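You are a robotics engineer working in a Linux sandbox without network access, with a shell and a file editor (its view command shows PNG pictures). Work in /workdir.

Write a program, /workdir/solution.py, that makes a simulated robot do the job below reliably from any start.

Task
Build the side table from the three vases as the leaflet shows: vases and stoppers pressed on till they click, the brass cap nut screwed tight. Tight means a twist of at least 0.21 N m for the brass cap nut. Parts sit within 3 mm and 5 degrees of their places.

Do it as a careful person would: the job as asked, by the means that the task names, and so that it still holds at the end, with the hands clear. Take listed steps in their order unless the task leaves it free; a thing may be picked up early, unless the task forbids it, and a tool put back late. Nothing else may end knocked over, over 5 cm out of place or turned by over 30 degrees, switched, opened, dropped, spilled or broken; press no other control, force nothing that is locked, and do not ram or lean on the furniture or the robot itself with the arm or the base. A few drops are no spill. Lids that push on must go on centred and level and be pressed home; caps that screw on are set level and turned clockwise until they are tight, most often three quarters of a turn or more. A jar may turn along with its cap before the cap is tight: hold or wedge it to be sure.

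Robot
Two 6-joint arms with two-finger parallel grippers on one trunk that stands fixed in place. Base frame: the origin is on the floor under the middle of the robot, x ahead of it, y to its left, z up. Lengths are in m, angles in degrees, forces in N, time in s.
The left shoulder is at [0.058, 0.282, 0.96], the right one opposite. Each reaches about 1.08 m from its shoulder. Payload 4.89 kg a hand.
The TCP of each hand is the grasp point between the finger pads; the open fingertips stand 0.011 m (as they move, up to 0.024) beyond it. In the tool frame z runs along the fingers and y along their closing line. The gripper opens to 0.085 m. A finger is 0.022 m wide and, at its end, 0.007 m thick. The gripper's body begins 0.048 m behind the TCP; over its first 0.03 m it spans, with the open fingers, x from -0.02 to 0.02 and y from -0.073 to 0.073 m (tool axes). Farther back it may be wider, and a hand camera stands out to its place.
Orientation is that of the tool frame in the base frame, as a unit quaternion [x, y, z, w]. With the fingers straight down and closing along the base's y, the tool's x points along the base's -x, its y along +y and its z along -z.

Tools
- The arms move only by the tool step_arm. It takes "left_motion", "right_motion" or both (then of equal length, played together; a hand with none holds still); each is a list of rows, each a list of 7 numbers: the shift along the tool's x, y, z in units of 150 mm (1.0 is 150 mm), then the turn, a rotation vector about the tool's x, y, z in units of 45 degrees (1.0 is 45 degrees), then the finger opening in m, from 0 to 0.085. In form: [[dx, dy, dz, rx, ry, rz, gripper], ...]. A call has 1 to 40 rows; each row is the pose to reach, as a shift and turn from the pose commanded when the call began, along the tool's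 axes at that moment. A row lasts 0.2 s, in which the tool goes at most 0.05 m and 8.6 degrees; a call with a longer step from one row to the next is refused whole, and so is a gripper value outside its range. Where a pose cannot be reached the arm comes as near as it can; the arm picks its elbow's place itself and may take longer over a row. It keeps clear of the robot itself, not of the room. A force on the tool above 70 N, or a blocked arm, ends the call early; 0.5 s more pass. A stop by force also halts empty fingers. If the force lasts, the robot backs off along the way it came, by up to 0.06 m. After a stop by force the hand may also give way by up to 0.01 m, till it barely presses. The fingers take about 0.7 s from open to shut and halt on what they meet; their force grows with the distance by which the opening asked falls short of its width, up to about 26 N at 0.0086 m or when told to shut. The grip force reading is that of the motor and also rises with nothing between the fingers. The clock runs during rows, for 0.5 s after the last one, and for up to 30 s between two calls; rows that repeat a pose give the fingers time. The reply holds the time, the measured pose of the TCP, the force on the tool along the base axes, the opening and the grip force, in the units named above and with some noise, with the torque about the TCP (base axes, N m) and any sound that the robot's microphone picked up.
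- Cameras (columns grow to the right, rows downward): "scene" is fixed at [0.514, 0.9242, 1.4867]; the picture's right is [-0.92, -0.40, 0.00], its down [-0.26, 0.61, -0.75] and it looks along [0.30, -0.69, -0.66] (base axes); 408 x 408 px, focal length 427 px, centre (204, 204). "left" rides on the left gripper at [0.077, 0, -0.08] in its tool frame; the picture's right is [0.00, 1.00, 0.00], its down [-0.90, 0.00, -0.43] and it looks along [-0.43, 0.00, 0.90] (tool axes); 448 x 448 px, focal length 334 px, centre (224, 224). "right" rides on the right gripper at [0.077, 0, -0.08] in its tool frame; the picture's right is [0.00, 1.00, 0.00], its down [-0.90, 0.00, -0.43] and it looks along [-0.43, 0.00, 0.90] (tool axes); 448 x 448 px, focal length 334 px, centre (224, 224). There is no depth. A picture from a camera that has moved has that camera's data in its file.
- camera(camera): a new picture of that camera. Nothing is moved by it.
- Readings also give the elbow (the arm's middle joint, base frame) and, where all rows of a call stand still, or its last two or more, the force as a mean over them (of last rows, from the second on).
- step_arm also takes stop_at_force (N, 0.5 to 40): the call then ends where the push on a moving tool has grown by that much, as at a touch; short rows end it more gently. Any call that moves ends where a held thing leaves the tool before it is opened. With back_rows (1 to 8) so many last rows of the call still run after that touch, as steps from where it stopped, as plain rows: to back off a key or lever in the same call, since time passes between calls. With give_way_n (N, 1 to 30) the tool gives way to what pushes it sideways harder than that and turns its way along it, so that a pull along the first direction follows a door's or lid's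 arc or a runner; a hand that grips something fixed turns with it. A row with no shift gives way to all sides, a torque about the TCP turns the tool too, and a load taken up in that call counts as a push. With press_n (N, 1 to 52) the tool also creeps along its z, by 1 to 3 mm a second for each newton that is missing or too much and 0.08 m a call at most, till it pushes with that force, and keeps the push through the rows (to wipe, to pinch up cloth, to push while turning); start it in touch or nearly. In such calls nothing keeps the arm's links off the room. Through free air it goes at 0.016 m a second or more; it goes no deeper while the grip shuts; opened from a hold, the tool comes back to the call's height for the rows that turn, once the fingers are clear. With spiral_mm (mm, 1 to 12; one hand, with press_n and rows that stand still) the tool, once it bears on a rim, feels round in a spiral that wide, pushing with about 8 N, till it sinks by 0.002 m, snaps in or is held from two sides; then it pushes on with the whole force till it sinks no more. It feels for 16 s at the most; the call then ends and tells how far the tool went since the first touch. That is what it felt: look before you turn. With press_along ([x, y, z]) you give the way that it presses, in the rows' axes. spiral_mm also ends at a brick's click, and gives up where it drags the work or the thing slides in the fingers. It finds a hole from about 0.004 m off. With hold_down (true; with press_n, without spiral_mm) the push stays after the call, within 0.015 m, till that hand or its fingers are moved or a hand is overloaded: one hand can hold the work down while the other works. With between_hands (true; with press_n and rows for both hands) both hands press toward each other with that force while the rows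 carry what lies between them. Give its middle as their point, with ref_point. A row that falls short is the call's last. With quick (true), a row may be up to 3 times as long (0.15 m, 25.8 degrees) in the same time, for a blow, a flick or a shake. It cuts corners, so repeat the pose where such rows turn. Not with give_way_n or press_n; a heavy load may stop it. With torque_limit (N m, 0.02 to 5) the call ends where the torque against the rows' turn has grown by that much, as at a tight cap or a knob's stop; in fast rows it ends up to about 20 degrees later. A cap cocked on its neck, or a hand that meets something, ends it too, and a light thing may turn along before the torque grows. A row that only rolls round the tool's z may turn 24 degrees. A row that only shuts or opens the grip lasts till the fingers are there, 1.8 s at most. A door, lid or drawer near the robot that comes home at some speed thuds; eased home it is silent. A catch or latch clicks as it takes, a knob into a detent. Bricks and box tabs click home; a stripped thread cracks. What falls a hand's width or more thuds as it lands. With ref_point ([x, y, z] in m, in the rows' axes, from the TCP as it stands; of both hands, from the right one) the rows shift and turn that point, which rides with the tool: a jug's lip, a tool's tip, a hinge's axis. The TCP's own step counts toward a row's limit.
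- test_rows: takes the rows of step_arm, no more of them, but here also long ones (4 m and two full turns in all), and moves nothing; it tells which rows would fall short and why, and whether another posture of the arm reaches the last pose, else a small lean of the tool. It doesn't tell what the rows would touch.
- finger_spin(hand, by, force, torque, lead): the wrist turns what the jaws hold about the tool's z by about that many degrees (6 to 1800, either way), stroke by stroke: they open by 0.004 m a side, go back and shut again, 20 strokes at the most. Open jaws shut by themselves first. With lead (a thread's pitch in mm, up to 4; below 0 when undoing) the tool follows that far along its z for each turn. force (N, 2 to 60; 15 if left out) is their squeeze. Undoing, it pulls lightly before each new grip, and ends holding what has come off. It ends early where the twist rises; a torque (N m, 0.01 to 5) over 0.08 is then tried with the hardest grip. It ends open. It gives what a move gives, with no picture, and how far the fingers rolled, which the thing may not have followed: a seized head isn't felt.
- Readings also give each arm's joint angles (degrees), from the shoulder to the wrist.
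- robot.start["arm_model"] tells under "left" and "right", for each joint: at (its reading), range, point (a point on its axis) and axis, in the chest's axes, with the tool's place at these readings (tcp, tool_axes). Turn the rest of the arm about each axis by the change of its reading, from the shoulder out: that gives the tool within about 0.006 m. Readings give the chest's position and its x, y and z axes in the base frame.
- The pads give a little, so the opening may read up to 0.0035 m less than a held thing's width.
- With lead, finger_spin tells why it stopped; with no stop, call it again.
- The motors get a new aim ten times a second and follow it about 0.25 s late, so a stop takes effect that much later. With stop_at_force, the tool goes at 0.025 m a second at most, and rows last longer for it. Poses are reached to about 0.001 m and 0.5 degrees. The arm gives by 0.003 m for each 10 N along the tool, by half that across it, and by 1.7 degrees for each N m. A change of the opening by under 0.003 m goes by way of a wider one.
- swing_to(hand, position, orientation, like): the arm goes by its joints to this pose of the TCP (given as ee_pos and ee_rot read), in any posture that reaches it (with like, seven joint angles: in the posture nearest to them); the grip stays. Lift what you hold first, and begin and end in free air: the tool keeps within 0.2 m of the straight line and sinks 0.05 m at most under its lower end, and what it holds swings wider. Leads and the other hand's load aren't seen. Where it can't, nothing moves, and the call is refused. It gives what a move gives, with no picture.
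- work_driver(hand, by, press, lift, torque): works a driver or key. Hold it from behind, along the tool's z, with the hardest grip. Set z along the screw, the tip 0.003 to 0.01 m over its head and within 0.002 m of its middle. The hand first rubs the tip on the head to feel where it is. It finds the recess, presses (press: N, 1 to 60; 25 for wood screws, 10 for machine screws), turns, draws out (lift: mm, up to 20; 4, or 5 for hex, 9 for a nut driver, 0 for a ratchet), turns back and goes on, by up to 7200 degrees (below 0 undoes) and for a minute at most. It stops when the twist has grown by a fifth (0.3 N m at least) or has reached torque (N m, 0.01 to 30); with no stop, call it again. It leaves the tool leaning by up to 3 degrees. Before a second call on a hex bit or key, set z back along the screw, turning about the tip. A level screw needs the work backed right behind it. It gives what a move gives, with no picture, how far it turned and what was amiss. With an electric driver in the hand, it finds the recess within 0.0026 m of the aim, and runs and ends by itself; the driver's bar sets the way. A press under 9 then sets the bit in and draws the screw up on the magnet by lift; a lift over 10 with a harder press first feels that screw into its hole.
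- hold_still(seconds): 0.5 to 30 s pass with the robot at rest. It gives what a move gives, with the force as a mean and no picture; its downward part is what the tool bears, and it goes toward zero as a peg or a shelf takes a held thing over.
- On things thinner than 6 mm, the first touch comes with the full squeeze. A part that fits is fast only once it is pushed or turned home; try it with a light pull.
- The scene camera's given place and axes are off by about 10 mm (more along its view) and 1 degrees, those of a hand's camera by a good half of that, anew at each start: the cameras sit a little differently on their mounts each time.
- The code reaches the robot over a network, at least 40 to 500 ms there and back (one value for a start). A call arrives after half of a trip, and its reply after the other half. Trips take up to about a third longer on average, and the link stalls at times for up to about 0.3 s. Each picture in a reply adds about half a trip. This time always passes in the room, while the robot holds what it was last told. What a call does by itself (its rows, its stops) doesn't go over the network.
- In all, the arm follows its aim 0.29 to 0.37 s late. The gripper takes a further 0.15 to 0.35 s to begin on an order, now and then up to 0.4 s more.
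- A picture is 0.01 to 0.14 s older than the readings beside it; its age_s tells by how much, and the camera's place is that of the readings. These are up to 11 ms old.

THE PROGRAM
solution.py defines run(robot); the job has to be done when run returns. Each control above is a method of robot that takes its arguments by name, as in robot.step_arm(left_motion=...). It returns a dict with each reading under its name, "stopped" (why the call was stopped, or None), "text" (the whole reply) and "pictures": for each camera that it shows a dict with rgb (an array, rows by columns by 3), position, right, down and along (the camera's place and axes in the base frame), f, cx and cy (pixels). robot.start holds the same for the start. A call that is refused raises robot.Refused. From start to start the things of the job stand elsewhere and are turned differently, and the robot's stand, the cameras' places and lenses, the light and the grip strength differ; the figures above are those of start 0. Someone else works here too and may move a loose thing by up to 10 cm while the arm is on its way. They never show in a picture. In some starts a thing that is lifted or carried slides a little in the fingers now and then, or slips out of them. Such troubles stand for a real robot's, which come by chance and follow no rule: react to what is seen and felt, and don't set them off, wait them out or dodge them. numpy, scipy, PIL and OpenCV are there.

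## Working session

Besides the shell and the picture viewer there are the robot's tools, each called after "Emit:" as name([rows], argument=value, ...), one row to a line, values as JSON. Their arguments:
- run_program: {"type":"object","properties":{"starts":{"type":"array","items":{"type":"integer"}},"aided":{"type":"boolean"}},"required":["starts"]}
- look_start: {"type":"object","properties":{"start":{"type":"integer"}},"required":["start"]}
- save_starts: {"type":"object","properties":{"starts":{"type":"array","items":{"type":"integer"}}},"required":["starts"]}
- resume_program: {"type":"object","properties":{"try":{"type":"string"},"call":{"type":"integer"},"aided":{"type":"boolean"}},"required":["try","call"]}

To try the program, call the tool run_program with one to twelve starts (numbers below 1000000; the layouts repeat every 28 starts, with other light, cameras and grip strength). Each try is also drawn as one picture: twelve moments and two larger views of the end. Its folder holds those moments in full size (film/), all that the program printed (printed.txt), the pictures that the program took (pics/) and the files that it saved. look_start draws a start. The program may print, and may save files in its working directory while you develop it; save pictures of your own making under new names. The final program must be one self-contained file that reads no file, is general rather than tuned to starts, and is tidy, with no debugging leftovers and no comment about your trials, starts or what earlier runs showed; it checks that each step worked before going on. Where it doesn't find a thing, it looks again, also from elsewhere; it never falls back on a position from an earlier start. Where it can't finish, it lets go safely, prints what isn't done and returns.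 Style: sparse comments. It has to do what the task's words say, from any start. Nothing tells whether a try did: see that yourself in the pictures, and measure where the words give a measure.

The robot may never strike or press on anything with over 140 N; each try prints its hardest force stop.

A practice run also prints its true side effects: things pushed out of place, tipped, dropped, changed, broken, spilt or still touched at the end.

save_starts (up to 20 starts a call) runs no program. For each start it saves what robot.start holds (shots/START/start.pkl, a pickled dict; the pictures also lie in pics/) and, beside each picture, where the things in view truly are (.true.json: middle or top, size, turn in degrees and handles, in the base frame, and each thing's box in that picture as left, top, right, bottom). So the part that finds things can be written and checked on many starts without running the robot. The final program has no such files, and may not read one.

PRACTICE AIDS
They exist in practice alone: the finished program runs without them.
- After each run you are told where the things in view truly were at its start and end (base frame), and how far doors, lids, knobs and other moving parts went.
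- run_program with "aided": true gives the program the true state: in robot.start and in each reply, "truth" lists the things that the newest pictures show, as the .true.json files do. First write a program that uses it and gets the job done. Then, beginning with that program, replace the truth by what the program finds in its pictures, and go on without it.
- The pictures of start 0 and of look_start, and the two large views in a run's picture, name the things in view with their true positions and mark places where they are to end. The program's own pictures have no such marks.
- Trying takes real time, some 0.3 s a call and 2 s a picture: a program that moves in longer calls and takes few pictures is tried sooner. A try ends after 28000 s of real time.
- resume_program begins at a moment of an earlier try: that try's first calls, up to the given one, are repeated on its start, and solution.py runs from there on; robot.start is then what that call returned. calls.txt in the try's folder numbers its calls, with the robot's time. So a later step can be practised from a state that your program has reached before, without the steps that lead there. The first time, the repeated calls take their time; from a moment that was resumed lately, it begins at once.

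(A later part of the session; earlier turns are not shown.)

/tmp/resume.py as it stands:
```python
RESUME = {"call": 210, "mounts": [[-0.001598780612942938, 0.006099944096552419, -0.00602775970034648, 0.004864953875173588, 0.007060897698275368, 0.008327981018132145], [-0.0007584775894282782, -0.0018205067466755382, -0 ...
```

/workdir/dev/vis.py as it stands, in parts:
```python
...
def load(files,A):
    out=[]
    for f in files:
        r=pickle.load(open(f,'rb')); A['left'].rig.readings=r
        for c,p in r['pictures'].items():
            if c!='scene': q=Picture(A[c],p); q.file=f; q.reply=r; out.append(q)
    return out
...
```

```bash
cd /workdir && cat src/e_plan.py
```

```text
def hand_spheres(width):
    """Spheres x, y, z, radius that cover the gripper and its camera, in the tool frame."""
    half, tip = width / 2, fingertip(width)
    side = np.array([(.005, half + .003, tip - .006, .007), (-.005, half + .003, tip - .006, .007),
                     (0, half + .005, tip - .022, .012), (0, half + .01, tip - .042, .015),
                     (0, .028 + half / 2, -.06, .026), (.08, .012, -.09, .03)])
    return np.r_[side, side * [1, -1, 1, 1], [(0, 0, -.09, .04), (0, 0, -.135, .047), (0, 0, -.19, .047)]]


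def wide(part):
    return min(part.girth + 0.026, OPEN)


def setback(part):
    """How far the TCP stays behind the part's waist, so that the fingertips clear what is below."""
    return 0.019 if part.waist < 0.02 else 0.008


def grasp_pose(part, foot, yaw, tilt, roll):
    pose = np.r_[foot + part.waist * UP, yaw, tilt, roll]
    return shifted(pose, -setback(part) * frame(pose)[:, 2])


def rim_pose(foot, yaw, out):
    """The pose that grips the rim of the oak top, drawn back by out."""
    return np.r_[foot - (0.112 + out) * heading(yaw) + 0.013 * UP, yaw, 86, 90]


def poses_about(arm, part, handle, axes, back=0):
    """The poses with these tool axes that grip the part at a handle point."""
    return np.c_[handle - (setback(part) + back) * axes[:, :, 2], angles_of(axes, arm.bearing(handle))]


def slices(part, foot):
    """Cylinders x, y, radius, bottom, top round the part standing upright."""
    x, y, z = foot
    return [(x, y, max(a[1], b[1]) + 0.001, z + a[0], z + b[0]) for lump in part.lumps for a, b in zip(lump, lump[1:])]


def bound(points):
    middle = (points.min(0) + points.max(0))[:2] / 2
    return *middle, np.linalg.norm(points[:, :2] - middle, axis=1).max(), points[:, 2].min(), points[:, 2].max()


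def distances(points, cylinders):
    cx, cy, radius, bottom, top = np.transpose(cylinders)
    x, y, z = np.moveaxis(points, -1, 0)[..., None]
    aside, above = np.hypot(x - cx, y - cy) - radius, np.maximum(bottom - z, z - top)
    return np.hypot(aside.clip(0), above.clip(0)).min(-1)


def view_pose(target, distance, yaw, tilt, roll):
    pose = np.r_[target, yaw, tilt, roll]
    return shifted(pose, -frame(pose) @ (CAMERA + distance * GAZE))


class Room:
    """The known things, and the choice of poses and routes that keep clear of them."""

    def __init__(self, arms, tower):
        self.arms, self.tower = arms, tower
        self.parts, self.homes, self.leaflet, self.snags = [], [], [], []

    def fence_leaflet(self):
        """Closes the strip behind the base and the top, as far as no part stands in it."""
        x, y = self.tower.foot[:2] + [0.21, -0.07]
        free = max([y] + [part.middle[1] + part.radius + 0.08 for part in self.parts if part.middle[0] > x - 0.1])
        self.leaflet = [(x, along, 0.06, TABLE, TABLE + 0.3) for along in np.arange(free, y + 0.57, 0.08)]

    def others(self, part):
        return [other for other in self.parts if other is not part]

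    def spheres(self, arm, poses, wrist, width):
        joints, spare, links = arm.solve(poses, wrist)
        local = hand_spheres(width)
        if arm.held:
            rim = revolved([(0, 0.5 * arm.held.radius), (arm.held.belly, arm.held.radius)], 10)
            local = np.r_[local, np.c_[arm.held_foot + rim @ arm.held_axes.T, np.zeros(len(rim))]]
        centres = poses[:, None, :3] + local[:, :3] @ frame(poses).transpose(0, 2, 1)
        return np.concatenate([centres, links], 1), np.r_[local[:, 3], [0.055] * links.shape[1]], joints, spare

    def cylinders(self, arm, ignore):
        """Upright cylinders round everything the arm must avoid.

        Work on a part is planned without that part and without the other arm, which will make way.
        """
        found = list(self.leaflet)
        for part in self.parts:
            if part not in (ignore, arm.held):
                fallen = part.lean > ASKEW
                found += [bound(part.world(shell)) for shell in part.shells] if fallen else slices(part, part.foot)
        if not ignore:
            other = arm.other
            centres, radii, *_ = self.spheres(other, other.pose[None], other.wrist, other.width)
            found += [(x, y, r, z - r, z + r) for (x, y, z), r in zip(centres[0], radii + 0.02)]
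        return found

    def risk(self, arm, poses, ignore=None, wrist=None, width=None):
        """A cost for each pose; BLOCKED or more means out of reach or in collision."""
        poses, wrist = np.array(poses, float), wrist or arm.wrist
        centres, radii, joints, spare = self.spheres(arm, poses.reshape(-1, 6), wrist, width or arm.width)
        table = np.hypot((0.55 - centres[..., 0]).clip(0), (centres[..., 2] - TABLE).clip(0))
        gaps = np.minimum(distances(centres, self.cylinders(arm, ignore)), table) - radii
        joints[:, 4] *= wrist
        margin = np.minimum(joints - Arm.LOW, Arm.HIGH - joints).min(1)
        cost = (ramp(gaps, 0.03, 0) ** 2).sum(1) + ramp(spare, 0.04, 0.01) + 2 * ramp(margin, 8, 0)
        cost += ramp((centres[..., 2] - radii).min(1) - TABLE, 0.15, 0.08)
        for snag in self.snags:
            cost += 20 * ramp(np.linalg.norm((poses - snag) * [1, 1, 1, .001, .001, .001], axis=-1).ravel(), 0.04, 0)
        cost += 2 * BLOCKED * (ramp(gaps.min(1), 0.003, -0.003) + 10 * (margin < 0))
        return cost.reshape(poses.shape[:-1])

    def best(self, arm, poses, **options):
        costs = self.risk(arm, poses, **options) + np.linspace(0, 0.5, len(poses))
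        if costs.min() >= BLOCKED:
            raise Trouble(f"the {arm.side} arm has no clear pose")
        return np.array(poses[costs.argmin()], float)

    def toll(self, arm, start, goal):
        """The mean risk of a straight move, which may leave a tight spot but not enter one."""
        risk = self.risk(arm, [start, *sampled([start, goal], 0.02)])
        blocked = risk[:-1] >= BLOCKED
        return np.inf if (blocked[1:] > blocked[:-1]).any() else risk.mean()

    def route(self, arm, goal):
        """The cheapest way over stops that lie above and behind both ends."""
        start, stops = arm.pose, []
        high = max(start[2], goal[2])
        for pose in (start, goal):
            for x, z in itertools.product((pose[0], pose[0] - 0.08, 0.65, 0.55),
                                          (pose[2] + 0.05, pose[2] + 0.12, high, high + 0.12, high + 0.22)):
                place = [min(x, pose[0]), pose[1], z]
                stops.append(np.r_[place, pose[3] + arm.bearing(place) - arm.bearing(pose), pose[4:]])
            stops += [stops[-2] * [1, 1, 1, 1, 0.3, 1], shifted(pose, -0.08 * frame(pose)[:, 2])]
        stops = np.unique(stops, axis=0)
        stops = np.r_[[start, goal], stops[self.risk(arm, stops) < BLOCKED]]
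        costs = np.linalg.norm((stops[:, None] - stops) * [1, 1, 1, .001, .001, .001], axis=-1) + 0.03
        tried = set()
        while True:
            totals, before = dijkstra(costs, indices=0, return_predecessors=True)
            if np.isinf(totals[1]):
                raise Trouble(f"the {arm.side} arm has no clear route")
            chain = [1]
            while chain[0]:
                chain.insert(0, before[chain[0]])
            legs = set(zip(chain, chain[1:])) - tried
            if not legs:
                return stops[chain[1:]]
            tried |= legs
            for a, b in legs:
                costs[a, b] *= 1 + 3 * self.toll(arm, stops[a], stops[b])

    def yaws(self, arm, place):
        return arm.bearing(place) + np.array(sorted(range(-100, 101, 5), key=abs))

    def grasp_yaw(self, part, foot, arm, tilt, roll):
        """The cost and the yaw of the best way to grip the part on the work surface."""
        yaws = self.yaws(arm, foot)
        poses = [[shifted(grasp_pose(part, foot, yaw, tilt, roll), rise * UP) for rise in (0, 0.05, 0.15)]
                 for yaw in yaws]
        costs = self.risk(arm, poses, part, 1, wide(part)).sum(1) + np.linspace(0, 1.5, len(yaws))
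        return costs.min(), yaws[costs.argmin()]

    def rim_yaw(self, top, foot, arm):
        yaws = np.arange(0, 51, 5)
        poses = [[shifted(rim_pose(foot, yaw, out), 0.01 * UP) for out in (0, 0.075)] for yaw in yaws]
        return yaws[(self.risk(arm, poses, top, -1, wide(top)).max(1) + yaws / 8).argmin()]

    def standoff(self, part, yaw):
        """Where the held part waits so that the hand's camera sees past it to the tower."""
        return self.tower.world((self.tower.seat + 0.035) * UP) - (0.075 + 0.6 * part.waist) * heading(yaw)

    def seat_yaw(self, part, arm, tilt, roll):
        """The cost and the yaw of the best way to bring the part onto the tower."""
        seat = self.tower.place_for(part)
        yaws = self.yaws(arm, seat)
        poses = [[grasp_pose(part, foot, yaw, tilt, roll)
                  for foot in (seat + 0.012 * UP, seat + 0.05 * UP, self.standoff(part, yaw))] for yaw in yaws]
        costs = self.risk(arm, poses, part, 1, wide(part)).sum(1) + np.linspace(0, 1.5, len(yaws))
        return costs.min(), yaws[costs.argmin()]

    def stroke(self, nut, arm, tilt):
        """The first and last yaw of the longest clockwise stroke about the tower's axis."""
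        seat = self.tower.place_for(nut)
        ends = []
        for way in (1, -1):
            yaws = arm.bearing(seat) + way * np.arange(0, 81, 2.5)
            poses = [[grasp_pose(nut, seat + rise * UP, yaw, tilt, 0) for rise in (0.012, 0.045)] for yaw in yaws]
            free = np.cumprod(self.risk(arm, poses, nut, 1, wide(nut)).max(1) < BLOCKED).sum()
            ends.append(yaws[max(free - 2, 0)])
        return ends

    def spots(self, part):
        """Free places for the part on the work surface, the most open first."""
        x, y = self.tower.foot[:2]
        spots = np.r_[self.homes, grid((max(x - 0.12, 0.65), x + 0.05), (y - 0.3, y - 0.1), 0.04, TABLE).reshape(-1, 3)]
        room = np.min([np.hypot(*(spots - other.middle).T[:2]) - other.radius for other in self.others(part)], 0)
        order = np.argsort(np.abs(spots[:, 0] - 0.7) / 3 - room.clip(0, 0.15))
        return [spots[k] for k in order if room[k] > part.radius + 0.02]

    def landing(self, arm, part, hold, spots, lean):
        """The cost and the best pose to set the part down at this lean; hold is the tool's axes in the part's."""
        poses = []
        for spot in spots:
            for yaw in arm.bearing(spot) + np.array([0, 180] if lean else [0]):
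                foot, axes = part.resting(spot, leaning(yaw, lean))
                poses += list(poses_about(arm, part, foot + part.waist * axes[:, 2] + 0.003 * UP, axes @ SPINS @ hold))
        if not poses:
            raise Trouble(f"there is no room for the {part.name}")
        raised = [shifted(pose, 0.05 * UP) for pose in poses]
        costs = self.risk(arm, [poses, raised], part, 1, wide(part)).sum(0)
        costs += 3 * np.linalg.norm((poses - arm.pose) * [1, 1, 1, .003, .003, .003], axis=1) * bool(arm.held)
        return costs.min(), poses[costs.argmin()]

    def righting(self, part):
        """The arm and the angles to pick a fallen part with, and the least lean at which they can set it down."""
        hand, picks = hand_spheres(wide(part)), []
        for arm, tilt, roll in itertools.product(self.arms, np.arange(6.2, 175, 7.5), (0, 180)):
            upright = grasp_pose(part, np.zeros(3), 0, tilt, roll)
            hold = frame(upright)
            if (distances(upright[:3] + hand[:, :3] @ hold.T, slices(part, np.zeros(3))) > hand[:, 3]).all():
                axes = part.axes @ SPINS @ hold
                poses = [poses_about(arm, part, part.handle, axes, back) for back in (0, 0.035, 0.07)]
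                costs = self.risk(arm, poses, part, 1, wide(part)).sum(0) + 6 * np.abs(axes[:, 2, 1])
                picks.append((costs.min(), arm, poses[0][costs.argmin(), 3:], hold))
        spots = self.spots(part)[:12]
        for lean in (0, part.side, TIPPING):
            plans = [(cost + self.landing(arm, part, hold, spots, lean)[0], arm, angles)
                     for cost, arm, angles, hold in picks if cost < BLOCKED]
            cost, arm, angles = min(plans, key=lambda plan: plan[0], default=(BLOCKED, None, None))
            if cost < BLOCKED:
                note('righting', part.name, round(part.lean), lean, round(cost, 1), arm.side, angles)  # DEV
                return arm, angles, lean
        raise Trouble(f"no hand can set the {part.name} upright")

    def rolling(self, vase):
        """The arm and the poses in which shut fingertips roll a lying vase toward its foot."""
        yaw = np.degrees(np.arctan2(vase.axes[1, 2], vase.axes[0, 2]))
        leans = np.linspace(vase.lean, min(15, vase.lean - 10), 20)
        places = vase.middle + 1.04 * vase.radius * np.outer(np.radians(leans - vase.lean), heading(yaw))
        if (places[-1, :2] < np.minimum([0.59, np.min(self.homes, 0)[1] - 0.02], places[0, :2])).any():
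            raise Trouble("it would roll off the work surface")
        stages = [vase.resting(place, leaning(yaw, lean)) for place, lean in zip(places, leans)]
        normal = leaning(0, -max(leans.mean(), 55))[:, 2]
        touches = np.array([foot + axes @ (vase.belly * UP + vase.radius * normal) for foot, axes in stages])
        hand, plans = hand_spheres(0), []
        options = itertools.product(self.arms, range(-60, 61, 20), (5, 20, 35, 50), range(-180, 181, 45))
        for arm, by, tilt, roll in options:
            angles = [arm.bearing(vase.middle) + by, tilt, roll]
            tool = frame(np.r_[UP, angles])
            corner = tool @ np.r_[(-3 * stages[10][1] @ normal @ tool)[:2].clip(-1, 1) * [0.011, 0.007], fingertip(0)]
            path = np.c_[touches - corner, [angles] * len(touches)]
            gap = min((distances((pose[:3] + hand[:, :3] @ tool.T - foot) @ axes, slices(vase, np.zeros(3)))
                       - hand[:, 3])[hand[:, 3] > 0.01].min() for pose, (foot, axes) in zip(path, stages))
            cost = self.risk(arm, [shifted(path[0], 0.03 * UP), *path[::6]], vase, 1, 0.001).max()
            plans.append((cost + ramp(gap, 0.012, 0.002) + BLOCKED * (gap < 0.002) + tilt / 100, arm, path))
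        cost, arm, path = min(plans, key=lambda plan: plan[0])
        note('rolling', vase.name, round(vase.lean), round(yaw), round(cost, 1), arm.side, path[0, 3:])  # DEV
        if cost >= BLOCKED:
            raise Trouble(f"no hand can set the {vase.name} upright")
        return arm, path

    def plan(self, part, seat_costs):
        """The hold (arm, tilt, roll) to pick the part with, and a spot to pass it on at, if one is needed."""
        holds = [(arm, tilt, roll) for arm in self.arms for tilt in TILTS for roll in (180 * arm.sign, -180 * arm.sign)]
        picks = {hold: self.grasp_yaw(part, part.foot, *hold)[0] for hold in {*holds, *seat_costs}}
        plans = [(picks[hold] + cost, hold, None) for hold, cost in seat_costs.items()]
        if min(cost for cost, *_ in plans) >= BLOCKED:
            first = min(holds, key=lambda hold: picks[hold] + abs(hold[1] - 45) / 10)
            for spot in self.spots(part):
                onward = min(cost + self.grasp_yaw(part, spot, *hold)[0] if cost < BLOCKED else cost
                             for hold, cost in seat_costs.items())
                plans.append((picks[first] + self.grasp_yaw(part, spot, *first)[0] + onward, first, spot))
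        cost, hold, spot = min(plans, key=lambda plan: plan[0])
        note('plan', part.name, round(cost, 1), hold[0].side, hold[1:], spot)  # DEV
        if cost >= BLOCKED:
            raise Trouble(f"no hand can get at the {part.name}")
        return hold, spot
```

```bash
cd /workdir && ls runs/043_start326/pics | grep png | sed -n '/^17/,/^21/p' | tr '\n' ' '; ls runs/043_start326/film; python3 - <<'E'
from PIL import Image
import json,glob
d='runs/043_start326/pics/'
fs=[f for f in sorted(glob.glob(d+'*.png')) if 177<=int(f.split('/')[-1][:3])<=200]
im=Image.new('RGB',(448*4,448*2))
for i,f in enumerate(fs[:8]):
    im.paste(Image.open(f),(448*(i%4),448*(i//4)))
    j=json.load(open(f[:-4]+'.json')); print(f[-14:], j.get('position'), j.get('along'))
im.save('/tmp/m326.png')
E
```

```text
170_right.png 172_left.png 173_right.png 182_right.png 186_left.png 189_left.png 191_left.png 196_left.png 197_right.png 200_left.png 201_right.png 211_right.png 00_0s.png
01_25s.png
02_81s.png
03_135s.png
04_171s.png
05_216s.png
06_270s.png
07_342s.png
08_431s.png
09_596s.png
10_742s.png
11_878s.png
/182_right.png [0.7455, -0.0839, 1.1327] [0.2593, 0.2097, -0.9427]
s/186_left.png [0.8474, 0.0115, 1.0496] [0.2701, -0.2074, -0.9402]
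s/189_left.png [0.8461, 0.0122, 1.0018] [0.263, -0.2109, -0.9415]
s/191_left.png [0.8484, 0.0124, 0.9567] [0.2524, -0.207, -0.9453]
s/196_left.png [0.7641, 0.2603, 1.2939] [0.2885, -0.1465, -0.9462]
/197_right.png [0.7683, -0.012, 1.3334] [0.3595, 0.5989, -0.7156]
s/200_left.png [0.8848, 0.1998, 1.2858] [0.292, -0.1416, -0.9459]
```

```bash
cd /workdir && python3 - <<'E'
from PIL import Image
import json,glob
d='runs/043_start326/pics/'
fs=[f for f in sorted(glob.glob(d+'*.png')) if 211<=int(f.split('/')[-1][:3])<=260]
im=Image.new('RGB',(448*4,448*2))
for i,f in enumerate(fs[:7]):
    im.paste(Image.open(f),(448*(i%4),448*(i//4)))
    j=json.load(open(f[:-4]+'.json')); print(f[-14:], j.get('position'), j.get('along'))
im.paste(Image.open('runs/043_start326/film/08_431s.png').resize((448,448)),(448*3,448))
im.save('/tmp/m326.png')
E
cat dev/resume.sh; cat dev/slips.py; cat dev/build.sh
```

```text
/211_right.png [0.6511, -0.2684, 1.1354] [0.302, 0.1478, -0.9418]
s/215_left.png [0.7714, -0.2004, 0.9699] [0.2003, -0.2677, -0.9424]
s/217_left.png [0.7715, -0.201, 0.9245] [0.2006, -0.2677, -0.9424]
s/219_left.png [0.7714, -0.2006, 0.8794] [0.2018, -0.2769, -0.9395]
/228_right.png [0.6828, -0.1217, 1.1335] [0.2655, 0.2081, -0.9413]
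/230_right.png [0.6265, 0.0656, 1.1141] [0.3863, -0.2414, -0.8902]
/233_right.png [0.6383, -0.2656, 1.1206] [0.3689, 0.1919, -0.9094]
#!/bin/bash
# resume.sh rundir todo  -> dev build that resumes with so many parts left; prints the call number
cd /workdir; l=$(grep "\"todo\": $2," $1/states.txt | tail -1); echo "RESUME = $l" > /tmp/resume.py; dev/build.sh dev "/tmp/resume.py $3"; echo $l | cut -c1-15
import re,sys,glob
for d in sorted(glob.glob('/workdir/runs/'+sys.argv[1]+'*')):
    L=open(d+'/log.txt').read().split('\n')
    for i,l in enumerate(L):
        if 'TROUBLE it slipped' in l:
            print('==',d[-7:])
            calls=[x for x in L[max(0,i-12):i] if re.match(r'\d',x) and 'camera' not in x][-3:]
            for x in calls:
                m=re.match(r"(\d+) ([\d.]+) \w+ \{'\w+': (\d+).*?\} (\[.*?\]) F (\[.*?\]) T .*? w ([-\d.e]+) (.{0,18})(.*)",x)
                if m: print('  ',*m.groups()[:7], re.findall('thud|crack|snap',x))
            for x in L[i+1:]:
                if re.search('# (found|rolling|righting|TROUBLE|on tower)',x): print('  ',re.sub(r'\s+',' ',x)[:110])
                if '# plan' in x or 'TROUBLE' in x: break
#!/bin/bash
# build.sh [dev]  -> solution.py   (lines ending in '# DEV' are dropped from the final)
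cd /workdir
if [ "$1" = dev ]; then cat src/*.py $2 dev/probe.py > solution.py; else cat src/*.py | grep -v '# DEV$' > solution.py; fi
python3 -m py_compile solution.py; wc -l solution.py
```

View /tmp/m326.png

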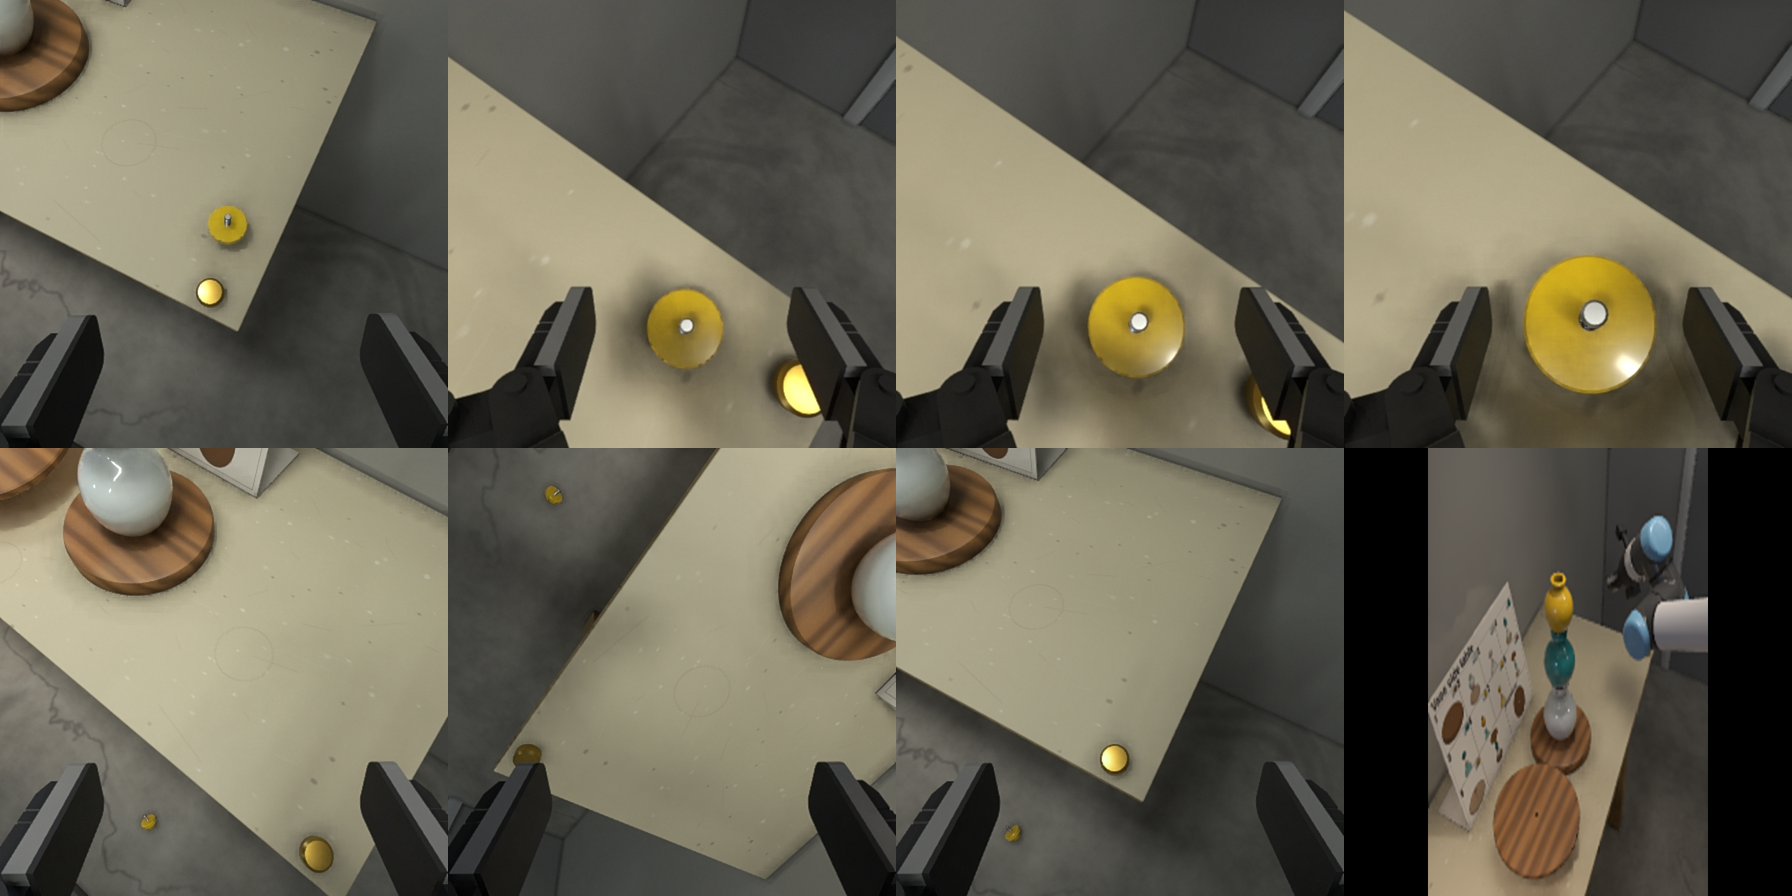

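```bash
cd /workdir
cat > solution.py <<'E'
def run(robot):
    print({k: v for k, v in robot.start.items() if k.startswith("left") or k in ("stopped", "heard", "clock")})
E
```

```text
(no output)
```

Emit:
resume_program(try="043_start326", call=189)

```text
start 326: the program ran to its end; ended at 431 s after 0 calls; force stops 0; side effects: vt stopper3 on the floor; picture: runs/044_start326/film.png
truly, at the start (base frame, m): round table base middle [0.891, 0.197, 0.763], turned -91.0 degrees; oak table top middle [0.85, 0.45, 0.796], turned -90.0 degrees; white vase middle [1.017, -0.027, 0.806], turned -71.0 degrees; white stopper middle [0.733, 0.007, 0.762], turned 78.0 degrees; teal vase middle [0.915, -0.211, 0.799], turned -72.0 degrees; teal stopper middle [0.815, -0.096, 0.762], turned -164.0 degrees; yellow vase middle [0.854, 0.007, 0.792], turned -20.0 degrees; yellow stopper middle [0.776, -0.208, 0.764], turned 166.0 degrees; brass cap nut middle [0.699, -0.224, 0.748], turned 30.0 degrees
truly, at the end (base frame, m): round table base middle [0.891, 0.197, 0.763], turned -91.0 degrees; oak table top middle [0.85, 0.45, 0.796], turned -90.0 degrees; white vase middle [0.891, 0.197, 0.834], turned -58.0 degrees; white stopper middle [0.891, 0.197, 0.908], turned 95.0 degrees; teal vase middle [0.891, 0.197, 0.971], turned -53.0 degrees; teal stopper middle [0.891, 0.197, 1.037], turned -149.0 degrees; yellow vase middle [0.891, 0.197, 1.094], turned -8.0 degrees
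{'stopped': 'stopped in row 13 (left hand): the held thing left the tool; the commanded pose is now the measured one', 'clock': 431.1, 'left_ee_pos': [0.7874, -0.0317, 1.0319], 'left_ee_rot': [0.86, -0.336, 0.357, 0.14], 'left_force': [-0.3, -0.4, 0.3], 'left_torque': [-0.02, -0.02, -0.01], 'left_grip_width': 0.0, 'left_gripper_force': 25.7, 'left_joint angles': [17.9, 35.7, 0.0, 80.0, 158.1, 72.7, 161.9], 'left_elbow': [0.2966, 0.3382, 1.3082], "left joints allow a turn about the tool's z of": [330.0, -10.0], 'heard': 'thud, thud, thud, thud'}
```

```bash
cd /workdir && cp dev/keep/solution_v043.py solution.py && md5sum solution.py; for r in 026 032 035 036 042; do python3 dev/slips.py $r 2>/dev/null | grep -B1 -A1 -E "^==|found" | grep -v "^--" | cut -c1-130 | head -0; done; python3 dev/slips.py 032 | cut -c1-140 | head -70
```

```text
9112471e62893b55ef29326e10454369  solution.py
== start10
   103 224.2 6 [0.8769, -0.2482, 0.8608] [0.7, 0.1, 1.0] 0.0761   []
   105 226.8 2 [0.8767, -0.248, 0.861] [-0.4, 0.2, 0.3] 0.0491   []
   106 229.2 5 [0.8766, -0.2475, 0.8914] [1.2, 0.4, -0.1] 0.0 stopped in row 5 ( []
    # found teal vase 0 ('err', [-0.0, 0.1, -0.2], 0, -6.0)
== start10
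   154 309.8 6 [0.7742, -0.2645, 0.7694] [0.9, -0.7, -0.1] 0.0779   []
   156 312.4 2 [0.7741, -0.2644, 0.7695] [-1.3, 0.6, 0.1] 0.0514   []
   157 314.9 5 [0.7735, -0.2638, 0.7987] [0.3, 0.5, 0.6] 0.0096 stopped in row 5 ( []
    # found teal stopper 0 ('err', [0.4, 0.0, 0.5], 0, -81.0)
== start10
   299 563.5 2 [0.6436, -0.2191, 0.77] [0.2, -0.4, 0.1] 0.0575   []
   301 565.4 2 [0.6437, -0.219, 0.77] [0.1, -0.1, 0.3] 0.0317   []
   302 567.6 5 [0.6441, -0.2199, 0.8001] [-0.5, -0.3, -0.1] 0.0 stopped in row 5 ( []
    # found cap nut 0 ('err', [-0.0, -0.2, 0.0], 0, 23.0)
== start21
   106 228.7 6 [0.9141, -0.2307, 0.8607] [-0.3, -0.4, 0.3] 0.0759   []
   108 231.6 2 [0.914, -0.2305, 0.8609] [0.1, 0.8, 0.1] 0.0488   []
   109 233.7 5 [0.9154, -0.2311, 0.8907] [-0.1, 0.3, 0.2] 0.0 stopped in row 5 ( []
    # found teal vase 0 ('err', [0.5, -0.2, -0.2], 0, -79.0)
== start21
   188 374.4 2 [0.6428, 0.0312, 0.8454] [0.3, 0.1, 0.8] 0.0438   []
   189 376.2 5 [0.6419, 0.0312, 0.8764] [-0.6, -0.2, -1.9] 0.0438   []
   190 378.4 13 [0.6745, 0.1111, 1.016] [0.6, 0.4, -1.2] 0.0 stopped in row 8 ( []
    # found yellow vase 0 ('err', [0.8, -0.2, -0.4], 0, -94.0)
== tart211
   102 216.6 2 [0.8224, -0.2436, 0.8607] [0.3, 0.4, -1.2] 0.0752   []
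   104 218.8 2 [0.8224, -0.2434, 0.8609] [0.0, 0.5, 2.2] 0.0483   []
   105 221.3 5 [0.824, -0.2437, 0.8893] [0.4, -0.2, -0.6] 0.0002 stopped in row 5 ( []
    # found teal vase 0 ('err', [-0.7, 0.4, -0.2], 0, -52.0)
== tart213
   168 339.4 6 [0.7825, -0.004, 0.8461] [0.2, 0.4, 0.9] 0.0698   []
   170 341.9 2 [0.7824, -0.004, 0.8463] [0.2, 0.1, 0.0] 0.0428   []
   171 344.5 5 [0.781, -0.0044, 0.8758] [-0.2, 0.3, 0.0] 0.0 stopped in row 5 ( []
    # found yellow vase 0 ('err', [0.6, -0.1, -0.4], 0, -81.0)
== tart216
   105 225.2 2 [0.8191, -0.1713, 0.8601] [-0.5, 0.7, 0.0] 0.0493   []
   106 226.9 5 [0.8203, -0.1719, 0.8904] [0.9, -0.7, -3.7] 0.0493   []
   107 230.0 16 [0.7487, -0.0723, 1.0323] [-0.1, 0.1, -0.7] 0.0 stopped in row 11  ['thud']
    # found teal vase 103 ('err', [24.4, -0.3, -4.7], 80, -87.0)
    # found teal stopper 0 ('err', [-0.2, 0.2, 0.5], 0, 105.0)
    # rolling teal vase 103 2 1.9 left [ 7.7286 35. 0. ]
    # found teal vase 106 ('err', [-0.0, -0.3, -0.0], 106, -107.0)
    # rolling teal vase 106 168 1.8 right [ -8.2035 20. -180. ]
    # found teal vase 0 ('err', [-0.2, 0.1, -0.2], 0, -85.0)
== tart218
   76 207.7 2 [0.7189, -0.0758, 0.7685] [0.3, -0.3, 0.8] 0.057   []
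   77 209.7 5 [0.7177, -0.0766, 0.7985] [-0.2, -0.3, -0.8] 0.057   []
   78 212.2 14 [0.7156, -0.068, 0.9188] [-0.2, 0.2, 1.0] 0.0022 stopped in row 7 ( []
    # found white stopper 45 ('err', [-0.3, -0.3, 0.9], 47, -108.0)
    # righting white stopper 45 0 9.4 right [ 98.0564 22.0872 162.4852]
    # found white stopper 0 ('err', [-0.8, -0.2, 0.5], 0, -157.0)
```

```bash
cd /workdir && md5sum solution.py dev/keep/solution_v043.py && python3 - <<'E'
from PIL import Image
im=Image.new('RGB',(1260,400))
for i,s in enumerate((324,331,329)):
    a=Image.open(f'runs/043_start{s}/film.png'); im.paste(a.crop((110,600,530,1000)),(420*i,0))
im.save('/tmp/ends.png')
E
```

```text
9112471e62893b55ef29326e10454369  solution.py
9112471e62893b55ef29326e10454369  dev/keep/solution_v043.py
```

View /tmp/ends.png

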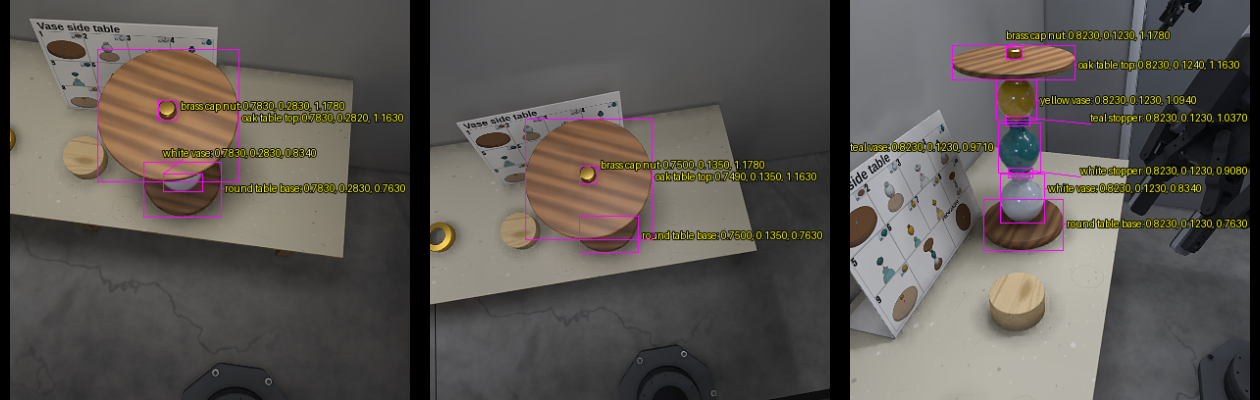

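Emit:
run_program(starts=[332,333,334,335,336,337,338,339,340,341,342,343])

```text
start 332: the program ran to its end; ended at 854 s after 354 calls; force stops 0; side effects: none; picture: runs/045_start332/film.png
truly, at the start (base frame, m): round table base middle [0.783, 0.233, 0.763], turned -97.0 degrees; oak table top middle [0.75, 0.5, 0.796], turned -90.0 degrees; white vase middle [0.887, 0.032, 0.806], turned -77.0 degrees; white stopper middle [0.743, -0.067, 0.762], turned -82.0 degrees; teal vase middle [0.914, -0.117, 0.799], turned -164.0 degrees; teal stopper middle [0.629, 0.034, 0.762], turned -88.0 degrees; yellow vase middle [0.723, 0.045, 0.792], turned -80.0 degrees; yellow stopper middle [0.684, -0.166, 0.764], turned -109.0 degrees; brass cap nut middle [0.663, -0.066, 0.748], turned 125.0 degrees
truly, at the end (base frame, m): round table base middle [0.783, 0.233, 0.763], turned -97.0 degrees; oak table top middle [0.783, 0.233, 1.163], turned -105.0 degrees; white vase middle [0.783, 0.233, 0.834], turned -60.0 degrees; white stopper middle [0.783, 0.233, 0.908], turned -69.0 degrees; teal vase middle [0.783, 0.233, 0.971], turned -141.0 degrees; yellow stopper middle [0.783, 0.233, 1.155], turned -80.0 degrees; brass cap nut middle [0.783, 0.233, 1.178], turned 113.0 degrees
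white stopper: it is not where it was
The cap nut holds a twist of 0.34 N m.
The side table is built.

start 333: the program ran to its end; ended at 824 s after 341 calls; force stops 0; side effects: none; picture: runs/045_start333/film.png
truly, at the start (base frame, m): round table base middle [0.752, 0.197, 0.763], turned -86.0 degrees; oak table top middle [0.75, 0.5, 0.796], turned -90.0 degrees; white vase middle [0.961, 0.058, 0.806], turned 125.0 degrees; white stopper middle [0.805, 0.01, 0.762], turned -56.0 degrees; teal vase middle [0.921, -0.12, 0.799], turned 23.0 degrees; teal stopper middle [0.67, -0.075, 0.762], turned 171.0 degrees; yellow vase middle [0.703, -0.185, 0.792], turned 173.0 degrees; yellow stopper middle [0.719, 0.044, 0.764], turned -9.0 degrees; brass cap nut middle [0.603, -0.116, 0.748], turned -134.0 degrees
truly, at the end (base frame, m): round table base middle [0.752, 0.197, 0.763], turned -86.0 degrees; oak table top middle [0.752, 0.196, 1.163], turned -107.0 degrees; white vase middle [0.752, 0.197, 0.834], turned 137.0 degrees; white stopper middle [0.752, 0.197, 0.908], turned -43.0 degrees; teal vase middle [0.752, 0.197, 0.971], turned 46.0 degrees; teal stopper middle [0.752, 0.197, 1.037], turned -167.0 degrees; yellow vase middle [0.752, 0.197, 1.094], turned -159.0 degrees; yellow stopper middle [0.752, 0.197, 1.155], turned -2.0 degrees; brass cap nut middle [0.752, 0.197, 1.178], turned -143.0 degrees
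The cap nut holds a twist of 0.36 N m.
The side table is built.

start 334: the program ran to its end; ended at 808 s after 355 calls; force stops 0; side effects: none; picture: runs/045_start334/film.png
truly, at the start (base frame, m): round table base middle [0.77, 0.129, 0.763], turned -84.0 degrees; oak table top middle [0.75, 0.4, 0.796], turned -90.0 degrees; white vase middle [0.943, -0.087, 0.806], turned -106.0 degrees; white stopper middle [0.625, -0.093, 0.762], turned -94.0 degrees; teal vase middle [0.895, -0.239, 0.799], turned -55.0 degrees; teal stopper middle [0.75, -0.216, 0.762], turned -145.0 degrees; yellow vase middle [0.755, -0.1, 0.792], turned -93.0 degrees; yellow stopper middle [0.625, -0.18, 0.764], turned -90.0 degrees; brass cap nut middle [0.656, -0.267, 0.748], turned -117.0 degrees
truly, at the end (base frame, m): round table base middle [0.77, 0.129, 0.763], turned -85.0 degrees; oak table top middle [0.77, 0.128, 1.163], turned -113.0 degrees; white vase middle [0.77, 0.129, 0.834], turned -90.0 degrees; white stopper middle [0.77, 0.129, 0.908], turned -74.0 degrees; teal vase middle [0.77, 0.129, 0.971], turned -30.0 degrees; teal stopper middle [0.77, 0.129, 1.037], turned -119.0 degrees; yellow vase middle [0.77, 0.129, 1.094], turned -78.0 degrees; yellow stopper middle [0.77, 0.129, 1.155], turned -67.0 degrees; brass cap nut middle [0.77, 0.129, 1.178], turned -125.0 degrees
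teal stopper: it is not where it was
The cap nut holds a twist of 0.36 N m.
The side table is built.

start 335: the program ran to its end; ended at 860 s after 345 calls; force stops 0; side effects: none; picture: runs/045_start335/film.png
truly, at the start (base frame, m): round table base middle [0.753, 0.21, 0.763], turned -95.0 degrees; oak table top middle [0.75, 0.5, 0.796], turned -90.0 degrees; white vase middle [0.861, 0.0, 0.806], turned -89.0 degrees; white stopper middle [0.746, -0.074, 0.762], turned -93.0 degrees; teal vase middle [0.991, -0.148, 0.799], turned -130.0 degrees; teal stopper middle [0.861, -0.125, 0.762], turned -23.0 degrees; yellow vase middle [0.697, 0.023, 0.792], turned 84.0 degrees; yellow stopper middle [0.592, 0.012, 0.764], turned -99.0 degrees; brass cap nut middle [0.652, -0.168, 0.748], turned -140.0 degrees
truly, at the end (base frame, m): round table base middle [0.754, 0.211, 0.763], turned -95.0 degrees; oak table top middle [0.753, 0.211, 1.163], turned -106.0 degrees; white vase middle [0.754, 0.211, 0.834], turned -76.0 degrees; white stopper middle [0.754, 0.211, 0.908], turned -96.0 degrees; teal vase middle [0.754, 0.211, 0.971], turned -104.0 degrees; teal stopper middle [0.754, 0.211, 1.037], turned -1.0 degrees; yellow vase middle [0.754, 0.211, 1.094], turned 99.0 degrees; yellow stopper middle [0.754, 0.211, 1.155], turned -82.0 degrees; brass cap nut middle [0.754, 0.211, 1.178], turned -148.0 degrees
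The cap nut holds a twist of 0.41 N m.
The side table is built.

start 336: the program ran to its end; ended at 1004 s after 447 calls; force stops 0; side effects: none; picture: runs/045_start336/film.png
truly, at the start (base frame, m): round table base middle [0.822, 0.285, 0.763], turned -102.0 degrees; oak table top middle [0.75, 0.55, 0.796], turned -90.0 degrees; white vase middle [0.882, 0.056, 0.806], turned -89.0 degrees; white stopper middle [0.64, 0.049, 0.762], turned -59.0 degrees; teal vase middle [0.853, -0.084, 0.799], turned 159.0 degrees; teal stopper middle [0.732, -0.081, 0.762], turned 115.0 degrees; yellow vase middle [0.751, 0.089, 0.792], turned -8.0 degrees; yellow stopper middle [0.644, -0.047, 0.764], turned 60.0 degrees; brass cap nut middle [0.658, 0.134, 0.748], turned -55.0 degrees; leaflet middle [1.024, 0.43, 0.887], turned -90.0 degrees
truly, at the end (base frame, m): round table base middle [0.82, 0.286, 0.763], turned -102.0 degrees; oak table top middle [0.819, 0.286, 1.163], turned -101.0 degrees; white vase middle [0.82, 0.286, 0.834], turned -78.0 degrees; teal vase middle [0.82, 0.286, 0.971], turned -176.0 degrees; yellow stopper middle [0.82, 0.286, 1.155], turned 84.0 degrees; brass cap nut middle [0.82, 0.286, 1.178], turned -87.0 degrees
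white vase: it is not where it was
cap nut: it slipped out of the fingers
cap nut: it does not go on
The cap nut holds a twist of 0.36 N m.
The side table is built.

start 337: the program ran to its end; ended at 837 s after 379 calls; force stops 0; side effects: none; picture: runs/045_start337/film.png
truly, at the start (base frame, m): round table base middle [0.814, 0.074, 0.763], turned -81.0 degrees; oak table top middle [0.75, 0.35, 0.796], turned -90.0 degrees; white vase middle [0.855, -0.119, 0.806], turned -93.0 degrees; white stopper middle [0.633, -0.267, 0.762], turned -35.0 degrees; teal vase middle [0.951, -0.273, 0.799], turned 118.0 degrees; teal stopper middle [0.73, -0.231, 0.762], turned 149.0 degrees; yellow vase middle [0.735, -0.115, 0.792], turned -90.0 degrees; yellow stopper middle [0.831, -0.256, 0.764], turned 33.0 degrees; brass cap nut middle [0.65, -0.155, 0.748], turned 43.0 degrees
truly, at the end (base frame, m): round table base middle [0.814, 0.074, 0.763], turned -81.0 degrees; oak table top middle [0.815, 0.075, 1.163], turned -116.0 degrees; white vase middle [0.814, 0.074, 0.834], turned -83.0 degrees; white stopper middle [0.814, 0.074, 0.908], turned -9.0 degrees; teal vase middle [0.814, 0.074, 0.971], turned 146.0 degrees; teal stopper middle [0.815, 0.074, 1.037], turned 168.0 degrees; yellow vase middle [0.815, 0.074, 1.094], turned -76.0 degrees; yellow stopper middle [0.815, 0.074, 1.155], turned 56.0 degrees; brass cap nut middle [0.815, 0.074, 1.178], turned 21.0 degrees
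cap nut: it is not where it was
The cap nut holds a twist of 0.37 N m.
The side table is built.

start 338: the program ran to its end; ended at 845 s after 352 calls; force stops 0; side effects: none; picture: runs/045_start338/film.png
truly, at the start (base frame, m): round table base middle [0.794, 0.219, 0.763], turned -86.0 degrees; oak table top middle [0.75, 0.5, 0.796], turned -90.0 degrees; white vase middle [0.929, 0.021, 0.806], turned -76.0 degrees; white stopper middle [0.645, -0.055, 0.762], turned -124.0 degrees; teal vase middle [0.914, -0.145, 0.799], turned 43.0 degrees; teal stopper middle [0.743, -0.086, 0.762], turned 78.0 degrees; yellow vase middle [0.763, 0.04, 0.792], turned -90.0 degrees; yellow stopper middle [0.649, -0.188, 0.764], turned 6.0 degrees; brass cap nut middle [0.645, 0.066, 0.748], turned 119.0 degrees
truly, at the end (base frame, m): round table base middle [0.793, 0.22, 0.763], turned -86.0 degrees; oak table top middle [0.793, 0.219, 1.163], turned -106.0 degrees; white vase middle [0.793, 0.22, 0.834], turned -61.0 degrees; white stopper middle [0.793, 0.22, 0.908], turned -100.0 degrees; teal vase middle [0.793, 0.22, 0.971], turned 67.0 degrees; teal stopper middle [0.793, 0.22, 1.037], turned 95.0 degrees; yellow vase middle [0.793, 0.22, 1.094], turned -76.0 degrees; yellow stopper middle [0.793, 0.22, 1.155], turned 37.0 degrees; brass cap nut middle [0.793, 0.22, 1.178], turned 98.0 degrees
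The cap nut holds a twist of 0.36 N m.
The side table is built.

start 339: the program ran to its end; ended at 819 s after 371 calls; force stops 0; side effects: none; picture: runs/045_start339/film.png
truly, at the start (base frame, m): round table base middle [0.859, 0.177, 0.763], turned -88.0 degrees; oak table top middle [0.8, 0.45, 0.796], turned -90.0 degrees; white vase middle [0.986, -0.015, 0.806], turned -107.0 degrees; white stopper middle [0.793, -0.135, 0.762], turned -116.0 degrees; teal vase middle [0.938, -0.188, 0.799], turned -117.0 degrees; teal stopper middle [0.798, -0.227, 0.762], turned 167.0 degrees; yellow vase middle [0.677, -0.035, 0.792], turned -17.0 degrees; yellow stopper middle [0.698, -0.155, 0.764], turned -178.0 degrees; brass cap nut middle [0.704, 0.17, 0.748], turned -111.0 degrees
truly, at the end (base frame, m): round table base middle [0.861, 0.178, 0.763], turned -88.0 degrees; oak table top middle [0.861, 0.179, 1.163], turned -108.0 degrees; white vase middle [0.861, 0.178, 0.834], turned -94.0 degrees; white stopper middle [0.861, 0.178, 0.908], turned -152.0 degrees; teal vase middle [0.861, 0.178, 0.971], turned -94.0 degrees; teal stopper middle [0.861, 0.178, 1.037], turned -168.0 degrees; yellow vase middle [0.861, 0.178, 1.094], turned 2.0 degrees; yellow stopper middle [0.861, 0.178, 1.155], turned -153.0 degrees; brass cap nut middle [0.861, 0.178, 1.178], turned -145.0 degrees
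white stopper: it is not where it was
The cap nut holds a twist of 0.35 N m.
The side table is built.

start 340: the program ran to its end; ended at 918 s after 355 calls; force stops 0; side effects: none; picture: runs/045_start340/film.png
truly, at the start (base frame, m): round table base middle [0.814, 0.13, 0.763], turned -75.0 degrees; oak table top middle [0.75, 0.4, 0.796], turned -90.0 degrees; white vase middle [0.86, -0.075, 0.806], turned -96.0 degrees; white stopper middle [0.729, -0.18, 0.762], turned -70.0 degrees; teal vase middle [0.998, -0.206, 0.799], turned 167.0 degrees; teal stopper middle [0.818, -0.268, 0.762], turned -151.0 degrees; yellow vase middle [0.735, -0.065, 0.792], turned -90.0 degrees; yellow stopper middle [0.646, -0.174, 0.764], turned 26.0 degrees; brass cap nut middle [0.847, -0.179, 0.748], turned -26.0 degrees
truly, at the end (base frame, m): round table base middle [0.815, 0.13, 0.763], turned -75.0 degrees; oak table top middle [0.815, 0.13, 1.163], turned -112.0 degrees; white vase middle [0.815, 0.13, 0.834], turned -84.0 degrees; white stopper middle [0.815, 0.13, 0.908], turned -46.0 degrees; teal vase middle [0.815, 0.13, 0.971], turned -170.0 degrees; teal stopper middle [0.815, 0.13, 1.037], turned -125.0 degrees; yellow vase middle [0.815, 0.13, 1.094], turned -75.0 degrees; yellow stopper middle [0.815, 0.13, 1.155], turned 50.0 degrees; brass cap nut middle [0.815, 0.13, 1.178], turned -42.0 degrees
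cap nut: it is not where it was
The cap nut holds a twist of 0.35 N m.
The side table is built.

start 341: the program ran to its end; ended at 827 s after 353 calls; force stops 0; side effects: none; picture: runs/045_start341/film.png
truly, at the start (base frame, m): round table base middle [0.772, 0.217, 0.763], turned -81.0 degrees; oak table top middle [0.75, 0.5, 0.796], turned -90.0 degrees; white vase middle [0.975, 0.01, 0.806], turned 178.0 degrees; white stopper middle [0.769, -0.084, 0.762], turned 23.0 degrees; teal vase middle [0.928, -0.125, 0.799], turned -88.0 degrees; teal stopper middle [0.667, -0.176, 0.762], turned 153.0 degrees; yellow vase middle [0.747, 0.033, 0.792], turned -98.0 degrees; yellow stopper middle [0.607, 0.23, 0.764], turned 92.0 degrees; brass cap nut middle [0.643, -0.032, 0.748], turned 135.0 degrees; leaflet middle [0.992, 0.3, 0.887], turned -87.0 degrees; gold bezel middle [0.775, 0.76, 0.752], turned -90.0 degrees
truly, at the end (base frame, m): round table base middle [0.772, 0.217, 0.763], turned -81.0 degrees; oak table top middle [0.772, 0.218, 1.163], turned -106.0 degrees; white vase middle [0.772, 0.217, 0.834], turned -166.0 degrees; white stopper middle [0.772, 0.217, 0.908], turned 41.0 degrees; teal vase middle [0.772, 0.217, 0.971], turned -64.0 degrees; teal stopper middle [0.772, 0.217, 1.037], turned 179.0 degrees; yellow vase middle [0.772, 0.217, 1.094], turned -84.0 degrees; yellow stopper middle [0.772, 0.217, 1.155], turned 88.0 degrees; brass cap nut middle [0.772, 0.217, 1.178], turned 122.0 degrees
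teal stopper: it is not where it was
The cap nut holds a twist of 0.35 N m.
The side table is built.

start 342: the program ran to its end; ended at 770 s after 369 calls; force stops 0; side effects: none; picture: runs/045_start342/film.png
truly, at the start (base frame, m): round table base middle [0.808, 0.081, 0.763], turned -90.0 degrees; oak table top middle [0.75, 0.35, 0.796], turned -90.0 degrees; white vase middle [0.961, -0.123, 0.806], turned -102.0 degrees; white stopper middle [0.657, -0.282, 0.762], turned -56.0 degrees; teal vase middle [0.855, -0.288, 0.799], turned -87.0 degrees; teal stopper middle [0.739, -0.242, 0.762], turned -94.0 degrees; yellow vase middle [0.739, -0.122, 0.792], turned -87.0 degrees; yellow stopper middle [0.635, -0.145, 0.764], turned 79.0 degrees; brass cap nut middle [0.861, -0.155, 0.748], turned 175.0 degrees; leaflet middle [1.006, 0.196, 0.887], turned -92.0 degrees
truly, at the end (base frame, m): round table base middle [0.808, 0.081, 0.763], turned -90.0 degrees; oak table top middle [0.808, 0.082, 1.163], turned -115.0 degrees; white vase middle [0.808, 0.081, 0.834], turned -90.0 degrees; white stopper middle [0.808, 0.081, 0.908], turned -26.0 degrees; teal vase middle [0.808, 0.081, 0.971], turned -62.0 degrees; teal stopper middle [0.808, 0.081, 1.037], turned -73.0 degrees; yellow vase middle [0.808, 0.081, 1.094], turned -71.0 degrees; yellow stopper middle [0.808, 0.081, 1.155], turned 96.0 degrees; brass cap nut middle [0.808, 0.081, 1.178], turned 128.0 degrees
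The cap nut holds a twist of 0.34 N m.
The side table is built.

start 343: the program ran to its end; ended at 936 s after 434 calls; force stops 0; side effects: none; picture: runs/045_start343/film.png
truly, at the start (base frame, m): round table base middle [0.807, 0.063, 0.763], turned -87.0 degrees; oak table top middle [0.8, 0.35, 0.796], turned -90.0 degrees; white vase middle [0.967, -0.134, 0.806], turned -91.0 degrees; white stopper middle [0.805, -0.218, 0.762], turned -107.0 degrees; teal vase middle [0.955, -0.267, 0.799], turned 107.0 degrees; teal stopper middle [0.772, -0.344, 0.762], turned -173.0 degrees; yellow vase middle [0.787, -0.121, 0.792], turned -91.0 degrees; yellow stopper middle [0.704, -0.328, 0.764], turned -91.0 degrees; brass cap nut middle [0.705, -0.202, 0.748], turned -113.0 degrees
truly, at the end (base frame, m): round table base middle [0.807, 0.062, 0.763], turned -88.0 degrees; oak table top middle [0.807, 0.062, 1.163], turned -117.0 degrees; white vase middle [0.807, 0.062, 0.834], turned -76.0 degrees; white stopper middle [0.807, 0.062, 0.908], turned -118.0 degrees; teal vase middle [0.807, 0.062, 0.971], turned 129.0 degrees; teal stopper middle [0.807, 0.062, 1.037], turned -145.0 degrees; yellow vase middle [0.807, 0.062, 1.094], turned -79.0 degrees; yellow stopper middle [0.807, 0.062, 1.155], turned -67.0 degrees; brass cap nut middle [0.807, 0.062, 1.178], turned -130.0 degrees
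teal vase: it slipped out of the fingers
The cap nut holds a twist of 0.30 N m.
The side table is built.
```

```bash
cd /workdir
python3 - <<'E'
from PIL import Image, ImageDraw
import json,glob
d='runs/045_start336/pics/'
fs=sorted(glob.glob(d+'*.png'))
print(len(fs))
fs=fs[-54:]
im=Image.new('RGB',(224*9,224*6))
for i,f in enumerate(fs):
    a=Image.open(f).resize((224,224)); ImageDraw.Draw(a).text((3,3),f.split('/')[-1][:-4],fill=(255,0,0))
    im.paste(a,(224*(i%9),224*(i//9)))
im.save('/tmp/m336.png')
im=Image.new('RGB',(420*4,400*3))
for i,s in enumerate(range(332,344)):
    a=Image.open(f'runs/045_start{s}/film.png'); im.paste(a.crop((110,600,530,1000)),(420*(i%4),400*(i//4)))
im.save('/tmp/ends.png')
E
```

```text
137
```

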